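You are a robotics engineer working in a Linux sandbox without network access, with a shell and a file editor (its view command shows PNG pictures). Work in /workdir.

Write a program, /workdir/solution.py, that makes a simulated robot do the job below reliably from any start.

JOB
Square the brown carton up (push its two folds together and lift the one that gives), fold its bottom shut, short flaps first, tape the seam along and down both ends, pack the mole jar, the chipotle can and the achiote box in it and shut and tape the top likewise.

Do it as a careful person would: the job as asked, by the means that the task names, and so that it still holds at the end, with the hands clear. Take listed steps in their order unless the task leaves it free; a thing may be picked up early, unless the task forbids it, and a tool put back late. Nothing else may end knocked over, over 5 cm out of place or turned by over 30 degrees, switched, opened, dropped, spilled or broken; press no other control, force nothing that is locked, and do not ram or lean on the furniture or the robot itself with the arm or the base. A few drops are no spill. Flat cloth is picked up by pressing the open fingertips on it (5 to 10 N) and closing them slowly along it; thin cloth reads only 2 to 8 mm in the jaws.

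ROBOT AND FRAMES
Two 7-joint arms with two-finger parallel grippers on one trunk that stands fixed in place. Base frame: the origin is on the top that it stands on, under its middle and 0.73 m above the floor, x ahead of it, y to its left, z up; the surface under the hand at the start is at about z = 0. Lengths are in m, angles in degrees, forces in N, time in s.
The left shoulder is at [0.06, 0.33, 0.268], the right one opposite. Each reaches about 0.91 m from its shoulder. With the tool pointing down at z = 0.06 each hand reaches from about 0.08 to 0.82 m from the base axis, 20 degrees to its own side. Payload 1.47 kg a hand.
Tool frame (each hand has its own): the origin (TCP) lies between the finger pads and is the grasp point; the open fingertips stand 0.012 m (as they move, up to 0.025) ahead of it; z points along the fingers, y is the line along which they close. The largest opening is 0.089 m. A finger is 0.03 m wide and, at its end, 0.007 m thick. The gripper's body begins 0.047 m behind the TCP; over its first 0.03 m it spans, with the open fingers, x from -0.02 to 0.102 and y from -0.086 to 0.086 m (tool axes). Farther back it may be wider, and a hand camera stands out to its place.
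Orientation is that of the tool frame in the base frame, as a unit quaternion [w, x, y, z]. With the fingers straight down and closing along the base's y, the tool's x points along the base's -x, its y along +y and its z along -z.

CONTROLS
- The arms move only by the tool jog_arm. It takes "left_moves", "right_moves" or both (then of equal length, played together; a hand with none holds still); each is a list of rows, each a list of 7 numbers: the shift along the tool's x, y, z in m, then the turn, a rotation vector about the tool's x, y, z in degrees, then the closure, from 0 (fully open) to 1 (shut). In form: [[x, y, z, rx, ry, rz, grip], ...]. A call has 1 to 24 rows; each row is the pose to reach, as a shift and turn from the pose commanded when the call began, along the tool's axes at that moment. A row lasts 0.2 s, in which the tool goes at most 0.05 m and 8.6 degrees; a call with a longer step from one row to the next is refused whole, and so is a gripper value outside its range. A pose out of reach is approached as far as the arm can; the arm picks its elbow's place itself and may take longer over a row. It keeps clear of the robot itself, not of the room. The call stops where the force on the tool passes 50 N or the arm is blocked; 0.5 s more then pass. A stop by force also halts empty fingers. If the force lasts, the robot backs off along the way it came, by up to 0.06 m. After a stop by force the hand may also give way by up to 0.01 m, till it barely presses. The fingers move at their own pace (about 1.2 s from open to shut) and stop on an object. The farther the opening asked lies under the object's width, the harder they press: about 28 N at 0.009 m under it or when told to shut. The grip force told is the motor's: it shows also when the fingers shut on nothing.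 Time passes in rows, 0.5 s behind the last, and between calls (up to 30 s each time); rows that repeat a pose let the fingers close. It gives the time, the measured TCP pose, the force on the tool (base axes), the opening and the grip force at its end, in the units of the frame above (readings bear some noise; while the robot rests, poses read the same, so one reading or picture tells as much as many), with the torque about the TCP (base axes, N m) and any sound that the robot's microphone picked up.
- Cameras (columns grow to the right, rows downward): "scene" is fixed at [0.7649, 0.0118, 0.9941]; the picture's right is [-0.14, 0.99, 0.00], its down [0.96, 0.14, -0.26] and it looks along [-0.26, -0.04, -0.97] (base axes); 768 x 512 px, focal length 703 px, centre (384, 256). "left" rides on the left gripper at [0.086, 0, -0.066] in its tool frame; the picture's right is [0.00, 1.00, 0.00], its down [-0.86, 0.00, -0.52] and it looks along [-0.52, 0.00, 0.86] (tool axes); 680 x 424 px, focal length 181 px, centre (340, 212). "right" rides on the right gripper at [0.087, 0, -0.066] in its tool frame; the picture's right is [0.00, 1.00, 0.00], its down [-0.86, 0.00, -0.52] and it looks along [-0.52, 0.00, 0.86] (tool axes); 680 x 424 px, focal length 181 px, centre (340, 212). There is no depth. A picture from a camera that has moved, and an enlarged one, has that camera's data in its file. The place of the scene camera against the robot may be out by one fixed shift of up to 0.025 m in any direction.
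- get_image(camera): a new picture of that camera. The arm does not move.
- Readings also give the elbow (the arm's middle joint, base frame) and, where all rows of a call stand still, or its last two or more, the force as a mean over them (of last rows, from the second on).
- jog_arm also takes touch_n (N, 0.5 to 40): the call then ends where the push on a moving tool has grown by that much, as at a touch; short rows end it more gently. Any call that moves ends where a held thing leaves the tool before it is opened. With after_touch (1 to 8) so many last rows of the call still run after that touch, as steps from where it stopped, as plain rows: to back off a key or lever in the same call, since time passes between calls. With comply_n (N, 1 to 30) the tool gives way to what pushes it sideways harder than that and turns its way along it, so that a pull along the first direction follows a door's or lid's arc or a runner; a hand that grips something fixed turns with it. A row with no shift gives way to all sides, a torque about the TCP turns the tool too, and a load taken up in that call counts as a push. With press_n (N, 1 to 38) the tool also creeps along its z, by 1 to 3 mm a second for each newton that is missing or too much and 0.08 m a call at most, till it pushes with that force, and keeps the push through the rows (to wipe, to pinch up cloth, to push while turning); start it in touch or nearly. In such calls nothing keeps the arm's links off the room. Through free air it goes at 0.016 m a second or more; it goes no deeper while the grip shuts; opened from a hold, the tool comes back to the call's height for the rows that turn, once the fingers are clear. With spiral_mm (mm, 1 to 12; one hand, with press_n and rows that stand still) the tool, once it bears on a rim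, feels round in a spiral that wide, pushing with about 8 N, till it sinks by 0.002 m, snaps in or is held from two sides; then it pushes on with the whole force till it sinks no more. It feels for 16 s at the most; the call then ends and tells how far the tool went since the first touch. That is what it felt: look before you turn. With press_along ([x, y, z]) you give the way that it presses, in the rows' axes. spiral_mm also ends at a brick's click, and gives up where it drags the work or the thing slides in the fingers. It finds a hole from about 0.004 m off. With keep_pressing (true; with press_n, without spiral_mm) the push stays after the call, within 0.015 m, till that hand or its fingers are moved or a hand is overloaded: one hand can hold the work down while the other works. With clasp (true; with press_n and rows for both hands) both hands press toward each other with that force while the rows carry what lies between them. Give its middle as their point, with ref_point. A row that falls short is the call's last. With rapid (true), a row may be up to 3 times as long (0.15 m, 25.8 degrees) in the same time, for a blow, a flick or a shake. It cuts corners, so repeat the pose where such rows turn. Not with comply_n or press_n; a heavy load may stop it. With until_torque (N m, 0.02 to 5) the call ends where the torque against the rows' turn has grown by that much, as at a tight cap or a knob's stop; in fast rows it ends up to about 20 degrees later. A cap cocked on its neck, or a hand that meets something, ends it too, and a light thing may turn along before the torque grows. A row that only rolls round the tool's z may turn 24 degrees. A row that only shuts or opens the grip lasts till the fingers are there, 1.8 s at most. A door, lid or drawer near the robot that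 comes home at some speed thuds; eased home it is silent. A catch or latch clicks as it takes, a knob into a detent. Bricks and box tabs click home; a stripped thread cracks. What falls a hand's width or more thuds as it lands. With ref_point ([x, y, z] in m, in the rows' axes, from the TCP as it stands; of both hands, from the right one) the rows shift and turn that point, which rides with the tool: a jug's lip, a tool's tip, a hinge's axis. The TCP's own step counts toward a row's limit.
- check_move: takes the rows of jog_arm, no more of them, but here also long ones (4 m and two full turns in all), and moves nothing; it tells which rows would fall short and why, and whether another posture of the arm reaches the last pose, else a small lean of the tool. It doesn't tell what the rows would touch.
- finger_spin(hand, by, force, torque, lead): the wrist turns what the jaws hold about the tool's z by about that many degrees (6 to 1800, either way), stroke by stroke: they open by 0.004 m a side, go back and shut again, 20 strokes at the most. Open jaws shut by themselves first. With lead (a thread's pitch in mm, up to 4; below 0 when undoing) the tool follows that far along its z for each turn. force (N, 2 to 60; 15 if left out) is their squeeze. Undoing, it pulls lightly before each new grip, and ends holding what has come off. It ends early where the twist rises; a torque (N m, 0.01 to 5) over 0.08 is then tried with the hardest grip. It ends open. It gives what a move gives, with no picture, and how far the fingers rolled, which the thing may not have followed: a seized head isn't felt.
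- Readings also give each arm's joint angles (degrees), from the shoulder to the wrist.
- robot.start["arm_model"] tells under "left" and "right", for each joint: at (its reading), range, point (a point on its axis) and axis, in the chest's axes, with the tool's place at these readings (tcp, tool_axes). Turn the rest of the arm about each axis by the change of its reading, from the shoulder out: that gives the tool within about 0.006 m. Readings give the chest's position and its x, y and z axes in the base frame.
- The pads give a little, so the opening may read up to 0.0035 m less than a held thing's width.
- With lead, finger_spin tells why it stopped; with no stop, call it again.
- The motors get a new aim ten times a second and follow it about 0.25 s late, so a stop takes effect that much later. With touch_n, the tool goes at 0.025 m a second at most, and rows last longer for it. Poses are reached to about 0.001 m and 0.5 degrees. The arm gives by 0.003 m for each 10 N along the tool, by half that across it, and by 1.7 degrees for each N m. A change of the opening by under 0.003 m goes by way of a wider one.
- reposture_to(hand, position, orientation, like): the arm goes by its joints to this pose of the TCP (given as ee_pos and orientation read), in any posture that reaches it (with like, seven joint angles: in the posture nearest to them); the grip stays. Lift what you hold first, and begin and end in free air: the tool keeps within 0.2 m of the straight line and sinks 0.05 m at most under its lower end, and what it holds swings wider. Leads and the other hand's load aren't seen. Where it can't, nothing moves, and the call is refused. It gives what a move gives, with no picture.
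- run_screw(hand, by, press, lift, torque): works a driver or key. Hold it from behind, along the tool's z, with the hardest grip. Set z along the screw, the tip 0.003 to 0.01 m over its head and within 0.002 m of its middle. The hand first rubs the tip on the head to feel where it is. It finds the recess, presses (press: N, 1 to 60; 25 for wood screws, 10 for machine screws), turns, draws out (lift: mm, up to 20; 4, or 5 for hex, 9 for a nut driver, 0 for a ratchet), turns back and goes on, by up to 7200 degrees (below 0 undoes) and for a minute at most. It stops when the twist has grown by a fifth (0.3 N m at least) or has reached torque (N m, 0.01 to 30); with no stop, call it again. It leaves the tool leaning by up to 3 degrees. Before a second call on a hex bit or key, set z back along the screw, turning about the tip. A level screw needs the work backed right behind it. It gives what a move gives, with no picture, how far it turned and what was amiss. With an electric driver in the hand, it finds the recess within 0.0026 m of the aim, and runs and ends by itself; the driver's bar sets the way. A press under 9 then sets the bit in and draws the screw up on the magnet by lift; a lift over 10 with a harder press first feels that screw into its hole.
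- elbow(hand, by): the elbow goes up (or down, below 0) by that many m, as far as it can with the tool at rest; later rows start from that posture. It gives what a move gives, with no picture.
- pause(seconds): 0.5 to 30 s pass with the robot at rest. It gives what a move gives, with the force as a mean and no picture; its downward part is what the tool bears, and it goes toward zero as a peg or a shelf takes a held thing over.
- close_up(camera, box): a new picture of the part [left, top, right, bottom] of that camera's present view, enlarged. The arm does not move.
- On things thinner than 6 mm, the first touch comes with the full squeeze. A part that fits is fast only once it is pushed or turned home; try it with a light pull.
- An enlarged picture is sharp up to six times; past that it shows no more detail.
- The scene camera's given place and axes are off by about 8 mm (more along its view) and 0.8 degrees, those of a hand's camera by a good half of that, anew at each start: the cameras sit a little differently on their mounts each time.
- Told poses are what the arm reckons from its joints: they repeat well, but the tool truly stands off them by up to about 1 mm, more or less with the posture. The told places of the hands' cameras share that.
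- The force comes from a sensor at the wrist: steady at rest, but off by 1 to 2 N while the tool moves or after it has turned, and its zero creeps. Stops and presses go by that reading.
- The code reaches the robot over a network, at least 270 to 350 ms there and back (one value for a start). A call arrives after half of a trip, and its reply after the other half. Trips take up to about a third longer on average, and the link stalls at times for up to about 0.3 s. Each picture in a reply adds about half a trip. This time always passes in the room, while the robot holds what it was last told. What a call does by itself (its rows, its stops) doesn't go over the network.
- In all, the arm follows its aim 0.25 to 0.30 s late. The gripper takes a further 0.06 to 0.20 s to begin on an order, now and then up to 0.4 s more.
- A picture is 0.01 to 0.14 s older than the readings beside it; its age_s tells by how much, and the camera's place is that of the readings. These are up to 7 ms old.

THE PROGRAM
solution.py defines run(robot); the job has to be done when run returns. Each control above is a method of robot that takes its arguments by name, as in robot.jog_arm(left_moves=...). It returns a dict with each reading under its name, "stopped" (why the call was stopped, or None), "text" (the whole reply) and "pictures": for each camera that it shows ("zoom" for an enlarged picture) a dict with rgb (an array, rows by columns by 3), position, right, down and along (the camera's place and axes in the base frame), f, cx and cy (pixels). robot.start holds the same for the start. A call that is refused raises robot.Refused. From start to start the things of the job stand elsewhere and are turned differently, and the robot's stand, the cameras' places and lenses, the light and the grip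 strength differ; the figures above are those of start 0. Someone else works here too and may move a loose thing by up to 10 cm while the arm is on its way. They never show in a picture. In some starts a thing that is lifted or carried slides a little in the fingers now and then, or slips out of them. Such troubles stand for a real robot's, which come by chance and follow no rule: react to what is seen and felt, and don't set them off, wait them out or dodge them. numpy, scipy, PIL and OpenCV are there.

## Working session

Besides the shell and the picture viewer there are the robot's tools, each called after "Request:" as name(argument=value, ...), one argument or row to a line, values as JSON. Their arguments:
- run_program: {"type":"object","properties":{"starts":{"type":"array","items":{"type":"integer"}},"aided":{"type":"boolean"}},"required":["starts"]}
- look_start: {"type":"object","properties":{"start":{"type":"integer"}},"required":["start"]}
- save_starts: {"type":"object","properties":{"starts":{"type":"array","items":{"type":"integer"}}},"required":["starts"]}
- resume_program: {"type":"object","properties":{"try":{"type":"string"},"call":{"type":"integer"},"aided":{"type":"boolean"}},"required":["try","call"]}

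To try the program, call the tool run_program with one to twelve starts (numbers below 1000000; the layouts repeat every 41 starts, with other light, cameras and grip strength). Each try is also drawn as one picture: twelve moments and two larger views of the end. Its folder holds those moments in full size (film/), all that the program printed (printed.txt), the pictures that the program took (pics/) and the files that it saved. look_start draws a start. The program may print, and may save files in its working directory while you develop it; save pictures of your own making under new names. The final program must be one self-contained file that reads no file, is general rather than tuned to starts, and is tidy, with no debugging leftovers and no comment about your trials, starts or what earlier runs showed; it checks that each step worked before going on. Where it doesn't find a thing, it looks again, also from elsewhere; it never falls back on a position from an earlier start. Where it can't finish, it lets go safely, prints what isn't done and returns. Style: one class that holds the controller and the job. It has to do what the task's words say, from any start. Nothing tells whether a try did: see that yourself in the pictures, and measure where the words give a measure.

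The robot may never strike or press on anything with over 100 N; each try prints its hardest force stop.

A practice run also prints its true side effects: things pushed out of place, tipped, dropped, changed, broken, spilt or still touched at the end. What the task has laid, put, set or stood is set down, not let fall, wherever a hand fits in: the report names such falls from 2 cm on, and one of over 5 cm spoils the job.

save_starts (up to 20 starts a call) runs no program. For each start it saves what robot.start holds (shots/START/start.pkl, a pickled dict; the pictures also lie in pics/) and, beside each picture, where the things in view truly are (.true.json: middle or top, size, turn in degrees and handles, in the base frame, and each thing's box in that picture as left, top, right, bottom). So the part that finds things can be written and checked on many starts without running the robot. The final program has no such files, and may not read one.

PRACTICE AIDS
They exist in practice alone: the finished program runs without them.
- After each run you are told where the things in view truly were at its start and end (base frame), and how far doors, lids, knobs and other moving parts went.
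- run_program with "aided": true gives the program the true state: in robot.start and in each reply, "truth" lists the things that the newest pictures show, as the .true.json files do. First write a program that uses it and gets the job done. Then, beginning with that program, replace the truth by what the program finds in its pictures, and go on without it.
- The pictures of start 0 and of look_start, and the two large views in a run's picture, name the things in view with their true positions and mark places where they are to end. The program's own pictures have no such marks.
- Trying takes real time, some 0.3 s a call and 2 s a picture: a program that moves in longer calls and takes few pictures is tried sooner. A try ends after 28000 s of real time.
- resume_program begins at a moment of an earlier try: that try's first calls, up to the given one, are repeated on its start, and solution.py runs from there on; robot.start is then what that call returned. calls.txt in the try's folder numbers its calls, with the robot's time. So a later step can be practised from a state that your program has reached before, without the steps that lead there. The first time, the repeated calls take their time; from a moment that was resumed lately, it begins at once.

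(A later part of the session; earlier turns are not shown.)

Request:
resume_program(
  try="009_start27",
  call=15,
  aided=true,
)

```text
start 27: the program ran to its end; ended at 72 s after 20 calls; force stops 0; side effects: tape gun is still touched; picture: runs/012_start27/film.png
truly, at the start (base frame, m): mole jar middle [0.476, 0.28, 0.038], turned -104.0 degrees; brown carton inside top [0.575, -0.16, 0.089], turned 90.0 degrees; chipotle can middle [0.389, 0.319, 0.027], turned -122.0 degrees; achiote box middle [0.302, 0.358, 0.019], turned -110.0 degrees; carton leaflet middle [0.22, -0.075, 0.133], turned 90.0 degrees; brown carton left top flap middle [0.44, -0.195, 0.009], turned to 0.0 degrees (shut 90.0, open 0.0); brown carton front top flap middle [0.436, -0.16, 0.002], turned to 0.0 degrees (shut 90.0, open 0.0); brown carton back top flap middle [0.436, 0.01, 0.012], turned to 0.0 degrees (shut 90.0, open 0.0); brown carton left wall middle [0.53, -0.195, 0.009], turned to 2.0 degrees (shut 90.0, open 0.0); aluminum tray middle [0.389, 0.319, 0.007], turned -114.0 degrees; brown carton back wall middle [0.53, 0.01, 0.012], turned to 178.0 degrees (shut 90.0, open 0.0); brown carton left bottom flap middle [0.62, -0.195, 0.009], turned to 0.0 degrees (shut 90.0, open 0.0); brown carton front bottom flap middle [0.624, -0.16, 0.002], turned to 0.0 degrees (shut 90.0, open 0.0); brown carton back bottom flap middle [0.624, 0.01, 0.012], turned to 0.0 degrees (shut 90.0, open 0.0); red tape gun middle [0.511, -0.415, 0.029], turned -180.0 degrees
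truly, at the end (base frame, m): brown carton middle [0.53, -0.16, 0.002], turned 90.0 degrees; mole jar middle [0.476, 0.28, 0.038], turned -104.0 degrees; brown carton inside top [0.575, -0.16, 0.089], turned 90.0 degrees; chipotle can middle [0.389, 0.319, 0.027], turned -122.0 degrees; achiote box middle [0.302, 0.358, 0.019], turned -110.0 degrees; red tape gun middle [0.56, 0.022, 0.192], turned -94.0 degrees; brown carton back wall middle [0.53, 0.01, 0.012], turned to 178.0 degrees (shut 90.0, open 0.0); brown carton right wall middle [0.53, 0.045, 0.005], turned to 2.0 degrees (shut 90.0, open 0.0); brown carton back bottom flap middle [0.624, 0.01, 0.012], turned to 0.0 degrees (shut 90.0, open 0.0); brown carton right bottom flap middle [0.62, 0.045, 0.005], turned to 0.1 degrees (shut 90.0, open 0.0); brown carton back top flap middle [0.436, 0.01, 0.012], turned to 0.0 degrees (shut 90.0, open 0.0); brown carton right top flap middle [0.44, 0.045, 0.005], turned to -0.0 degrees (shut 90.0, open 0.0); brown carton front bottom flap middle [0.624, -0.16, 0.002], turned to 0.1 degrees (shut 90.0, open 0.0); brown carton left wall middle [0.53, -0.195, 0.009], turned to 2.0 degrees (shut 90.0, open 0.0); brown carton front top flap middle [0.436, -0.16, 0.002], turned to 0.0 degrees (shut 90.0, open 0.0); brown carton left bottom flap middle [0.62, -0.195, 0.009], turned to 0.0 degrees (shut 90.0, open 0.0)
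truly, parts that move: brown carton left top flap turns from 90 (shut) to 0 (open) degrees: 0 at the start, 0 to 0.3 on the way, 0.3 at the end; brown carton front top flap turns from 90 (shut) to 0 (open) degrees: 0 at the start, 0 to 0 on the way, 0 at the end; brown carton back top flap turns from 90 (shut) to 0 (open) degrees: 0 at the start, 0 to 0 on the way, 0 at the end; brown carton left wall turns from 90 (shut) to 0 (open) degrees: 2 at the start, 2 to 2 on the way, 2 at the end; brown carton back wall turns from 90 (shut) to 0 (open) degrees: 178 at the start, 178 to 178 on the way, 178 at the end; brown carton left bottom flap turns from 90 (shut) to 0 (open) degrees: 0 at the start, 0 to 0 on the way, 0 at the end; brown carton front bottom flap turns from 90 (shut) to 0 (open) degrees: 0 at the start, 0 to 0.1 on the way, 0.1 at the end; brown carton back bottom flap turns from 90 (shut) to 0 (open) degrees: 0 at the start, 0 to 0 on the way, 0 at the end
commanded 
halt ['right'] False in row 14 (right hand): the arm was blocked (upper arm on something outside); the commanded 
touch 15 [ 0.545 -0.203  0.215] [ 0.  -0.1 -3.1] [0.08, 0.12, -0.01] [-0.2 -0.5 -0.1] the right upper arm leant on something, up to 59 N hardest press of base, trunk or arm so far: 59 N stops so far: 2
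press [ 0.545 -0.203  0.215] [-0.7 -0.8  4.5] [0.02, 0.19, 0.03] [ 0.  -0.1  0.1] the right upper arm leant on something, up to 59 N hardest press of base, trunk or arm so far: 59 N stops so far: 2
 [ 0.525 -0.203  0.214] [ 0.9 -0.3  4.1] [0.17, -0.2, -0.04] [-0.1 -0.2  0.1] the right upper arm leant on something, up to 59 N hardest press of base, trunk or arm so far: 59 N stops so far: 2
 [ 0.496 -0.203  0.214] [ 0.8 -0.9  5.6] [0.18, -0.24, -0.07] [ 0.1 -0.2 -0.2] the right upper arm leant on something, up to 24 N hardest press of base, trunk or arm so far: 59 N stops so far: 2
 [ 0.446 -0.202  0.214] [0.5 0.3 6.6] [0.2, -0.28, -0.12] [-0.2  0.1  0.1] hardest press of base, trunk or arm so far: 59 N stops so far: 2
MARK r90 7 t=49
 [ 0.44  -0.203  0.22 ] [-0.2  0.1 -4.5] [0.04, 0.15, -0.03] [ 0.1 -0.2  0. ] hardest press of base, trunk or arm so far: 59 N stops so far: 2
 [ 0.43  -0.203  0.24 ] [-0.2  0.1 -4.2] [-0.01, 0.16, -0.04] [ 0.   0.  -0.1] hardest press of base, trunk or arm so far: 59 N stops so far: 2
halt ['right'] True in row 7 (right hand): the force on the tool changed by as much as was asked; the commanded 
touch 15 [ 0.553 -0.064  0.217] [ 0.2  0.2 -3.2] [0.12, 0.04, -0.04] [-0.2  0.2  0.1] hardest press of base, trunk or arm so far: 59 N stops so far: 2
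press [ 0.553 -0.063  0.216] [ 0.4  0.5 18. ] [-0.13, -0.06, -0.01] [ 0.   0.  -0.1] hardest press of base, trunk or arm so far: 59 N stops so far: 2
 [ 0.554 -0.045  0.215] [ 0.5 -1.5 16.3] [-0.62, -0.2, -0.02] [-0.3  0.2  0.1] hardest press of base, trunk or arm so far: 59 N stops so far: 2
 [ 0.554 -0.014  0.215] [ 0.4 -0.9 15.3] [-0.46, -0.19, -0.03] [ 0.  -0.2  0. ] hardest press of base, trunk or arm so far: 59 N stops so far: 2
 [0.554 0.035 0.214] [-0.1 -0.8 12.4] [-0.37, -0.12, -0.07] [ 0.1  0.  -0.1] hardest press of base, trunk or arm so far: 59 N stops so far: 2
MARK r0 17 t=68
 [0.552 0.041 0.214] [ 0.8  0.  -0.5] [0.04, -0.09, -0.02] [ 0.1  0.  -0.2] hardest press of base, trunk or arm so far: 59 N stops so far: 2
 [0.552 0.052 0.233] [ 0.4  0.4 -4.6] [0.15, -0.07, -0.05] [-0.1 -0.1 -0.4] hardest press of base, trunk or arm so far: 59 N stops so far: 2
```

```bash
cd /workdir; ./last.sh 2 620 zoom 2>&1 | tail -3
```

```text
35 71.4 s close_up
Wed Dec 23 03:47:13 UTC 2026
```

View /tmp/m.png

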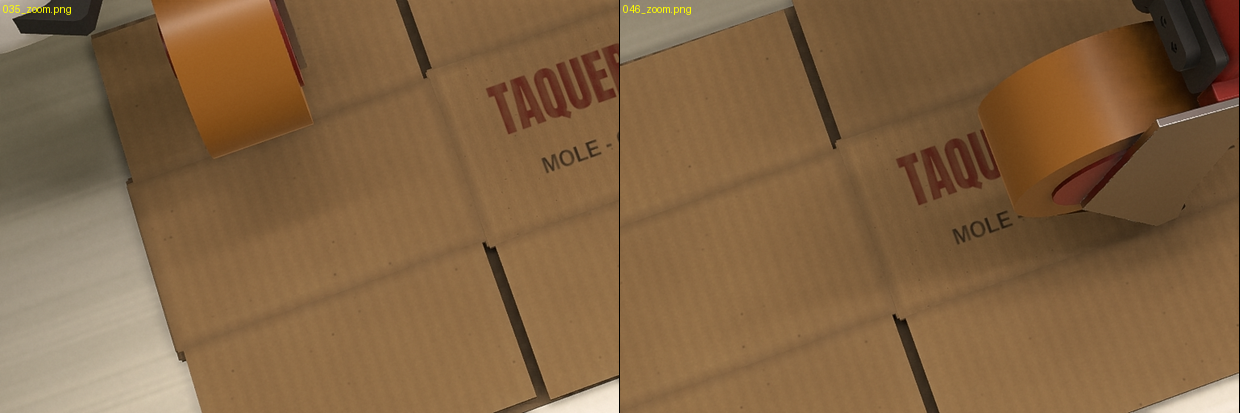

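```bash
cd /workdir
python3 - <<'E'
s=open('/workdir/src/c_motion.py').read()
s=s.replace("off = norm(goal[0] - p) > 0.006 + 0.001 * give","off = norm(goal[0] - p) > 0.006 + 0.0012 * give")
open('/workdir/src/c_motion.py','w').write(s)
s=open('/workdir/dev/harness.py').read()
s=s.replace("'time', 'stopped'))]","'time', 'stopped', 'hardest', 'stops so'))]")
open('/workdir/dev/harness.py','w').write(s)
E
cat > exp.py <<'E'
SIDE={'left':1,'right':-1}
G=.35
def hold(h,P,u,roll,lean=0):
    """side of the fingertips against a fold at P"""
    out=SIDE[h]*u
    R=rot(u,-roll)@frame(-UP*cos(lean)-out*sin(lean),out)
    return (P-R@V(-.015,0,.013),R,G)
def run(robot):
    b=Dev(robot,27)
    M=V(.53,-.075,0); u=Y; a=X
    r0=-30
    def pair(L,zl,zr,roll,lean=0,M=M):
        w=np.sqrt(L*L-(zl-zr)**2)/2
        return {'left':hold('left',M+w*u+zl*UP,u,roll,lean),'right':hold('right',M-w*u+zr*UP,u,roll,lean)}
    def both(ps,**k): return b.move({h:[p[h] for p in ps] for h in HANDS},**k)
    def span(): return norm(np.subtract(*[b.measured(h)[0]+b.measured(h)[1]@V(-.015,0,.013) for h in HANDS]))
    global G
    G=1.
    pre=[pair(.44,.08,.08,r0),pair(.44,.015,.015,r0),pair(.37,.17,.17,r0),pair(.37,.17,.17,r0+90),pair(.37,.137,.137,r0+90),pair(.26,.137,.137,r0+90,10)]
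    for h in HANDS: b.reach(h,[p[h] for p in pre])
    z=.015
    both([pair(.44,z,z,r0)]); both([pair(.395,z,z,r0)],step=.004); b.show('clamp %.3f'%span())
    both([pair(.395,.075,z,r0)],step=.01); b.show('lift %.3f'%span())
    for L in np.arange(.385,.35,-.004):
        both([pair(L,.075,z,r0)]); print('%.3f %.3f'%(L,span()),b.force('left'))
        if span()<.404: break
    b.show('pop')
    both([pair(L,.13,z,r0)],step=.01); b.show('lift %.3f'%span())
    L=.375
    both([pair(L,.17,.17,r0)],step=.015); b.show('lift %.3f'%span())
    both([pair(L,.17,.17,r0+r) for r in range(5,91,5)]); b.show('turn %.3f'%span())
    z=.134
    both([pair(L,z,z,r0+90)],step=.005); b.show('down %.3f'%span()); b.mark('down')
    for L in (.33,.295,.26,.23):
        both([pair(L,z,z,r0+90,np.interp(L,[.23,.33],[15,0]))],step=.005); b.show('%.3f'%span())
    b.mark('bent')
    both([pair(.36,z,z,r0+90,10)],step=.004); b.show('free'); b.mark('free')
E
python3 build.py exp.py
```

```text
(no output)
```

Request:
run_program(
  starts=[27],
  aided=true,
)

```text
start 27: the program crashed; ended at 0 s after 0 calls; force stops 0; side effects: none; picture: runs/013_start27/film.png
truly, at the start (base frame, m): mole jar middle [0.476, 0.28, 0.038], turned -104.0 degrees; brown carton inside top [0.575, -0.16, 0.089], turned 90.0 degrees; chipotle can middle [0.389, 0.319, 0.027], turned -122.0 degrees; achiote box middle [0.302, 0.358, 0.019], turned -110.0 degrees; carton leaflet middle [0.22, -0.075, 0.133], turned 90.0 degrees; brown carton left top flap middle [0.44, -0.195, 0.009], turned to 0.0 degrees (shut 90.0, open 0.0); brown carton front top flap middle [0.436, -0.16, 0.002], turned to 0.0 degrees (shut 90.0, open 0.0); brown carton back top flap middle [0.436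, 0.01, 0.012], turned to 0.0 degrees (shut 90.0, open 0.0); brown carton left wall middle [0.53, -0.195, 0.009], turned to 2.0 degrees (shut 90.0, open 0.0); aluminum tray middle [0.389, 0.319, 0.007], turned -114.0 degrees; brown carton back wall middle [0.53, 0.01, 0.012], turned to 178.0 degrees (shut 90.0, open 0.0); brown carton left bottom flap middle [0.62, -0.195, 0.009], turned to 0.0 degrees (shut 90.0, open 0.0); brown carton front bottom flap middle [0.624, -0.16, 0.002], turned to 0.0 degrees (shut 90.0, open 0.0); brown carton back bottom flap middle [0.624, 0.01, 0.012], turned to 0.0 degrees (shut 90.0, open 0.0); red tape gun middle [0.511, -0.415, 0.029], turned -180.0 degrees
truly, at the end (base frame, m): mole jar middle [0.476, 0.28, 0.038], turned -104.0 degrees; brown carton inside top [0.575, -0.16, 0.089], turned 90.0 degrees; chipotle can middle [0.389, 0.319, 0.027], turned -122.0 degrees; achiote box middle [0.302, 0.358, 0.019], turned -110.0 degrees; carton leaflet middle [0.22, -0.075, 0.133], turned 90.0 degrees; brown carton left top flap middle [0.44, -0.195, 0.009], turned to 0.0 degrees (shut 90.0, open 0.0); brown carton front top flap middle [0.436, -0.16, 0.002], turned to 0.0 degrees (shut 90.0, open 0.0); brown carton back top flap middle [0.436, 0.01, 0.012], turned to 0.0 degrees (shut 90.0, open 0.0); brown carton left wall middle [0.53, -0.195, 0.009], turned to 2.0 degrees (shut 90.0, open 0.0); aluminum tray middle [0.389, 0.319, 0.007], turned -114.0 degrees; brown carton back wall middle [0.53, 0.01, 0.012], turned to 178.0 degrees (shut 90.0, open 0.0); brown carton left bottom flap middle [0.62, -0.195, 0.009], turned to 0.0 degrees (shut 90.0, open 0.0); brown carton front bottom flap middle [0.624, -0.16, 0.002],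 turned to 0.0 degrees (shut 90.0, open 0.0); brown carton back bottom flap middle [0.624, 0.01, 0.012], turned to 0.0 degrees (shut 90.0, open 0.0); red tape gun middle [0.511, -0.415, 0.029], turned -180.0 degrees
truly, parts that move: brown carton left top flap turns from 90 (shut) to 0 (open) degrees: 0 at the start, 0 to 0 on the way, 0 at the end; brown carton front top flap turns from 90 (shut) to 0 (open) degrees: 0 at the start, 0 to 0 on the way, 0 at the end; brown carton back top flap turns from 90 (shut) to 0 (open) degrees: 0 at the start, 0 to 0 on the way, 0 at the end; brown carton left wall turns from 90 (shut) to 0 (open) degrees: 2 at the start, 2 to 2 on the way, 2 at the end; brown carton back wall turns from 90 (shut) to 0 (open) degrees: 178 at the start, 178 to 178 on the way, 178 at the end; brown carton left bottom flap turns from 90 (shut) to 0 (open) degrees: 0 at the start, 0 to 0 on the way, 0 at the end; brown carton front bottom flap turns from 90 (shut) to 0 (open) degrees: 0 at the start, 0 to 0 on the way, 0 at the end; brown carton back bottom flap turns from 90 (shut) to 0 (open) degrees: 0 at the start, 0 to 0 on the way, 0 at the end
reach left -0.43 [ 50.  52. -51.  81.  38.  97.  84.]
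Traceback (most recent call last):
  File "solution.py", line 450, in run
    for h in HANDS: b.reach(h,[p[h] for p in pre])
                    ~~~~~~~^^^^^^^^^^^^^^^^^^^^^^^
  File "solution.py", line 377, in reach
    raise Trouble(f"the {hand} arm has no room to work")
<run_path>.Trouble: the left arm has no room to work
```

```bash
cd /workdir; ./last.sh 4 420 scene 12 2>&1 | tail -3; head -8 runs/013*/printed.txt
```

```text
tail: cannot open 'runs/013_start27/calls.txt' for reading: No such file or directory
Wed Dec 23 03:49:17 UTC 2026
reach left -0.43 [ 50.  52. -51.  81.  38.  97.  84.]
Traceback (most recent call last):
  File "solution.py", line 450, in run
    for h in HANDS: b.reach(h,[p[h] for p in pre])
```

View /tmp/m.png

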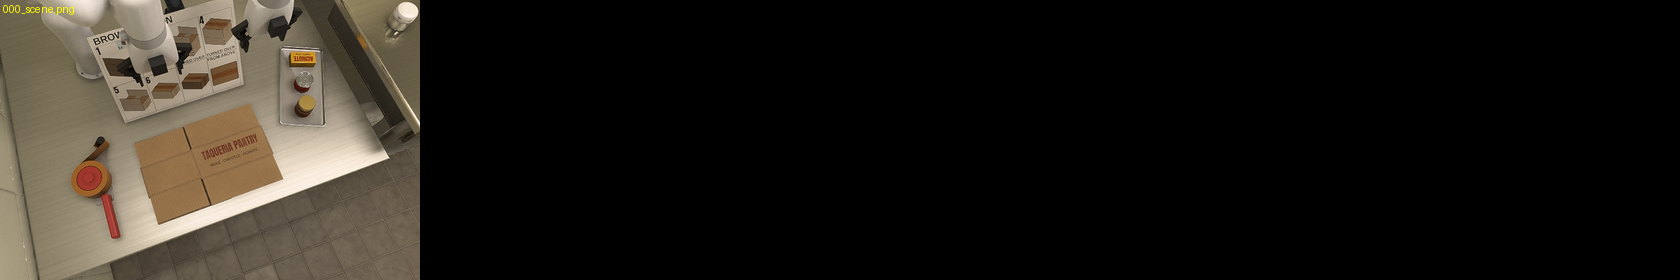

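```bash
cd /workdir; cat > dev/mock.py <<'E'
"""Kinematic stand-in for the robot (no contacts). python3 dev/mock.py START [run call]"""
import sys,pickle,runpy,os,numpy as np
sys.path.insert(0,'/workdir/dev'); sys.path.insert(0,'/workdir')
from scipy.spatial.transform import Rotation as Rot
import lib
class Mock:
    class Refused(Exception): pass
    def __init__(s,ns,start,reply=None):
        s.start=pickle.load(open(f'/workdir/shots/{start}/start.pkl','rb')); s.ns=ns
        if reply: s.start.update({k:v for k,v in reply.items() if k!='truth'})
        H=('left','right'); s.arm={h:ns['Arm'](s.start['arm_model'][h],np.array([0,0,.268])) for h in H}
        s.q={h:np.array([s.start[h+'_joint angles']]) for h in H}; s.g={h:0 for h in H}; s.t=0
        s.cmd={h:[x[0] for x in s.arm[h].pose(s.q[h])] for h in H}; s.start.update(s.rep())
    def rep(s,stopped=None):
        o=dict(stopped=stopped,text='',time=s.t,pictures=s.start['pictures'])
        for h in s.q:
            p,R=s.arm[h].pose(s.q[h]); o[h+'_ee_pos']=p[0].tolist(); o[h+'_orientation']=np.roll(Rot.from_matrix(R[0]).as_quat(),1).tolist()
            o[h+'_joint angles']=s.q[h][0].tolist(); o[h+'_wrist_force']=[0,0,0.]; o[h+'_torque']=[0,0,0.]; o[h+'_gripper_width']=.0888*(1-s.g[h]); o[h+'_gripper_force']=0
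        return o
    def jog_arm(s,**k):
        for h in s.q:
            p0,R0=s.cmd[h]
            for r in k.get(h+'_moves',[]):
                p=p0+R0@r[:3]; R=R0@Rot.from_rotvec(r[3:6],degrees=True).as_matrix()
                s.q[h]=s.arm[h].solve(s.q[h],p,R,6)[0]; s.cmd[h]=p,R; s.g[h]=r[6]
        s.t+=1; return s.rep()
    def reposture_to(s,hand,position,orientation,like):
        s.q[hand]=np.array([like]); s.cmd[hand]=[x[0] for x in s.arm[hand].pose(s.q[hand])]; return s.rep()
    def pause(s,**k): return s.rep()
    get_image=close_up=pause
if __name__=='__main__':
    os.makedirs('/tmp/mock',exist_ok=True); os.chdir('/tmp/mock')
    ns=runpy.run_path('/workdir/solution.py'); rep=None
    if len(sys.argv)>2: rep=pickle.load(open('/workdir/runs/%s/state_%s.pkl'%tuple(sys.argv[2:4]),'rb'))['_reply']
    ns['run'](Mock(ns,int(sys.argv[1]),rep))
E
python3 - <<'E'
s=open('/workdir/dev/harness.py').read()
s=s.replace("d['n'] = s.robot.n\n","d['n'] = s.robot.n; d['_reply'] = {k: v for k, v in s.reply.items() if k != 'pictures'}\n")
open('/workdir/dev/harness.py','w').write(s)
E
cat > /tmp/t.py <<'E'
import sys; sys.path.insert(0,'/workdir/dev'); sys.path.insert(0,'/workdir')
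from lib import *
from tab import truth
from PIL import Image
import cv2
ims=[]
for s in (1,19,30,38):
    d=pickle.load(open(f'/workdir/shots/{s}/start.pkl','rb')); c=d['pictures']['scene']; im=c['rgb'].copy()
    t=truth(s)['carton leaflet']; R=rot(UP,t['yaw']-90); o=V(*t['centre'][:2],0)
    for P,col in (([[.096,-.21,0],[.096,.21,0],[-.028,.21,.265],[-.028,-.21,.265]],(255,0,0)),([[.096,-.21,0],[.096,.21,0],[-.096,.21,0],[-.096,-.21,0]],(0,0,255)),([[0,.21,.265],[0,-.21,.265]],(0,255,0))):
        cv2.polylines(im,[proj(c,o+np.array(P)@R.T).astype(np.int32)],True,col)
    u=proj(c,o+V(0,0,.1)).astype(int); x=max(0,u[0]-190); y=max(0,u[1]-170); ims.append(im[y:y+340,x:x+380])
Image.fromarray(np.hstack(ims)).save('/tmp/m.png')
E
python3 /tmp/t.py
```

```text
(no output)
```

View /tmp/m.png

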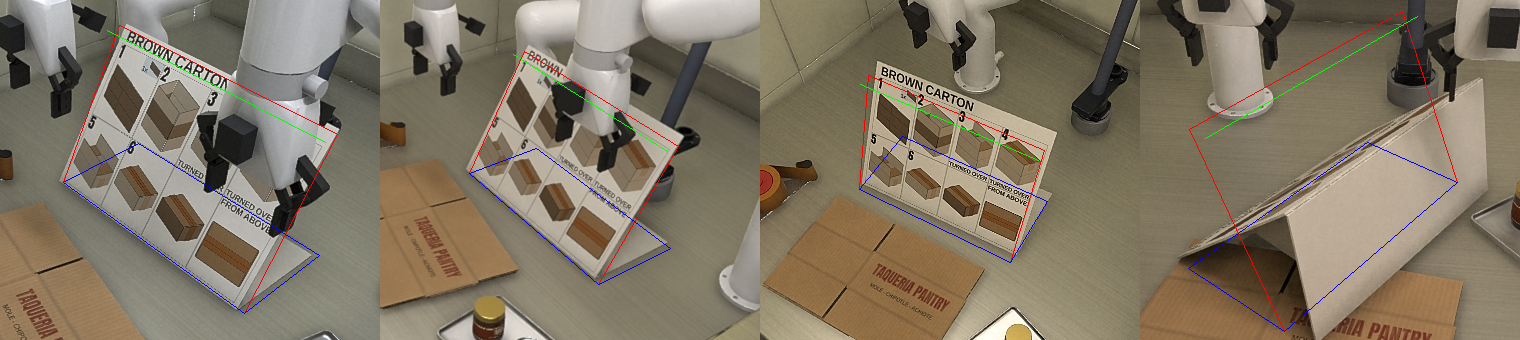

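```bash
cd /workdir; cat > /tmp/e.py <<'E'
SIDE={'left':1,'right':-1}
def hold(h,P,u,roll,lean=0):
    out=SIDE[h]*u
    R=rot(u,-roll)@frame(-UP*cos(lean)-out*sin(lean),out)
    return (P-R@V(-.015,0,.013),R,1.)
def run(robot):
    import time
    b=Dev(robot,27); u=Y
    def pair(L,z,roll,lean,x,y=-.075):
        return {h:hold(h,V(x,y,z)+SIDE[h]*L/2*u,u,roll,lean) for h in HANDS}
    for r0,x0,x1,lean in ((-30,.53,.58,0),(-20,.53,.58,0),(-10,.53,.58,0),(-40,.5,.58,0),(-30,.5,.58,15),(-20,.5,.58,15),(-10,.5,.58,25),(0,.5,.58,35),(-30,.5,.55,45),(-45,.53,.53,45)):
        pre=[pair(.44,.08,r0,lean,x0),pair(.44,.015,r0,lean,x0),pair(.37,.1,r0,lean,x0),pair(.37,.17,r0+35,lean,x0),pair(.37,.17,r0+90,lean,x1),pair(.37,.137,r0+90,lean,x1),pair(.26,.137,r0+90,lean,x1)]
        t=time.time()
        print(r0,x0,x1,lean,[(round(float(m),2),tr[0].round().tolist()) for m,tr in (b.plan(h,[p[h] for p in pre]) for h in HANDS)],round(time.time()-t,1))
E
python3 build.py /tmp/e.py; python3 dev/mock.py 27
```

```text
-30 0.53 0.58 0 [(0.44, [50.0, 52.0, -51.0, 81.0, 38.0, 97.0, 84.0]), (0.45, [-33.0, 45.0, 46.0, 89.0, -24.0, 89.0, 110.0])] 0.1
-20 0.53 0.58 0 [(0.1, [64.0, 51.0, -64.0, 94.0, 45.0, 87.0, 79.0]), (-0.02, [-38.0, 36.0, 48.0, 103.0, -24.0, 75.0, 110.0])] 0.1
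-10 0.53 0.58 0 [(-0.0, [39.0, 64.0, -51.0, 61.0, -134.0, -84.0, -96.0]), (-0.14, [-5.0, 18.0, 7.0, 116.0, -2.0, 56.0, 94.0])] 0.1
-40 0.5 0.58 0 [(0.9, [47.0, 55.0, -49.0, 76.0, 38.0, 107.0, 84.0]), (1.0, [-32.0, 50.0, 48.0, 85.0, -25.0, 100.0, 112.0])] 0.1
-30 0.5 0.58 15 [(0.89, [-10.0, 33.0, 25.0, 100.0, 9.0, 75.0, 104.0]), (0.86, [-51.0, 47.0, 59.0, 101.0, -20.0, 83.0, 110.0])] 0.1
-20 0.5 0.58 15 [(0.39, [-33.0, 34.0, 51.0, 111.0, -7.0, 61.0, 113.0]), (0.28, [-60.0, 41.0, 64.0, 112.0, -22.0, 70.0, 108.0])] 0.1
-10 0.5 0.58 25 [(0.16, [-44.0, 28.0, 57.0, 125.0, 5.0, 44.0, 100.0]), (0.76, [-50.0, 22.0, 44.0, 123.0, 11.0, 54.0, 78.0])] 0.1
0 0.5 0.58 35 [(0.45, [-16.0, 15.0, 26.0, 132.0, 48.0, 40.0, 60.0]), (0.48, [-12.0, 14.0, 0.0, 128.0, 43.0, 55.0, 47.0])] 0.1
-30 0.5 0.55 45 [(0.69, [7.0, 31.0, -7.0, 110.0, 50.0, 78.0, 74.0]), (0.49, [-11.0, 34.0, -7.0, 103.0, 38.0, 87.0, 67.0])] 0.1
-45 0.53 0.53 45 [(1.0, [-2.0, 44.0, 1.0, 91.0, 44.0, 90.0, 90.0]), (0.06, [-18.0, 48.0, 3.0, 82.0, 32.0, 100.0, 85.0])] 0.1
```

```bash
cd /workdir && ls . src dev runs && cat exp.py
```

```text
.:
__pycache__
base.py
build.py
dev
exp.py
last.sh
mont.py
pics
runs
shots
solution.py
src
start0
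tab.py

dev:
__pycache__
harness.py
lib.py
mock.py
overlay.py

runs:
004_start0
005_start0
006_start27
007_start27
008_start27
009_start27
010_start27
011_start27
012_start27
013_start27

src:
a_geom.py
c_motion.py
SIDE={'left':1,'right':-1}
G=.35
def hold(h,P,u,roll,lean=0):
    """side of the fingertips against a fold at P"""
    out=SIDE[h]*u
    R=rot(u,-roll)@frame(-UP*cos(lean)-out*sin(lean),out)
    return (P-R@V(-.015,0,.013),R,G)
def run(robot):
    b=Dev(robot,27)
    M=V(.53,-.075,0); u=Y; a=X
    r0=-30
    def pair(L,zl,zr,roll,lean=0,M=M):
        w=np.sqrt(L*L-(zl-zr)**2)/2
        return {'left':hold('left',M+w*u+zl*UP,u,roll,lean),'right':hold('right',M-w*u+zr*UP,u,roll,lean)}
    def both(ps,**k): return b.move({h:[p[h] for p in ps] for h in HANDS},**k)
    def span(): return norm(np.subtract(*[b.measured(h)[0]+b.measured(h)[1]@V(-.015,0,.013) for h in HANDS]))
    global G
    G=1.
    pre=[pair(.44,.08,.08,r0),pair(.44,.015,.015,r0),pair(.37,.17,.17,r0),pair(.37,.17,.17,r0+90),pair(.37,.137,.137,r0+90),pair(.26,.137,.137,r0+90,10)]
    for h in HANDS: b.reach(h,[p[h] for p in pre])
    z=.015
    both([pair(.44,z,z,r0)]); both([pair(.395,z,z,r0)],step=.004); b.show('clamp %.3f'%span())
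    both([pair(.395,.075,z,r0)],step=.01); b.show('lift %.3f'%span())
    for L in np.arange(.385,.35,-.004):
        both([pair(L,.075,z,r0)]); print('%.3f %.3f'%(L,span()),b.force('left'))
        if span()<.404: break
    b.show('pop')
    both([pair(L,.13,z,r0)],step=.01); b.show('lift %.3f'%span())
    L=.375
    both([pair(L,.17,.17,r0)],step=.015); b.show('lift %.3f'%span())
    both([pair(L,.17,.17,r0+r) for r in range(5,91,5)]); b.show('turn %.3f'%span())
    z=.134
    both([pair(L,z,z,r0+90)],step=.005); b.show('down %.3f'%span()); b.mark('down')
    for L in (.33,.295,.26,.23):
        both([pair(L,z,z,r0+90,np.interp(L,[.23,.33],[15,0]))],step=.005); b.show('%.3f'%span())
    b.mark('bent')
    both([pair(.36,z,z,r0+90,10)],step=.004); b.show('free'); b.mark('free')
```

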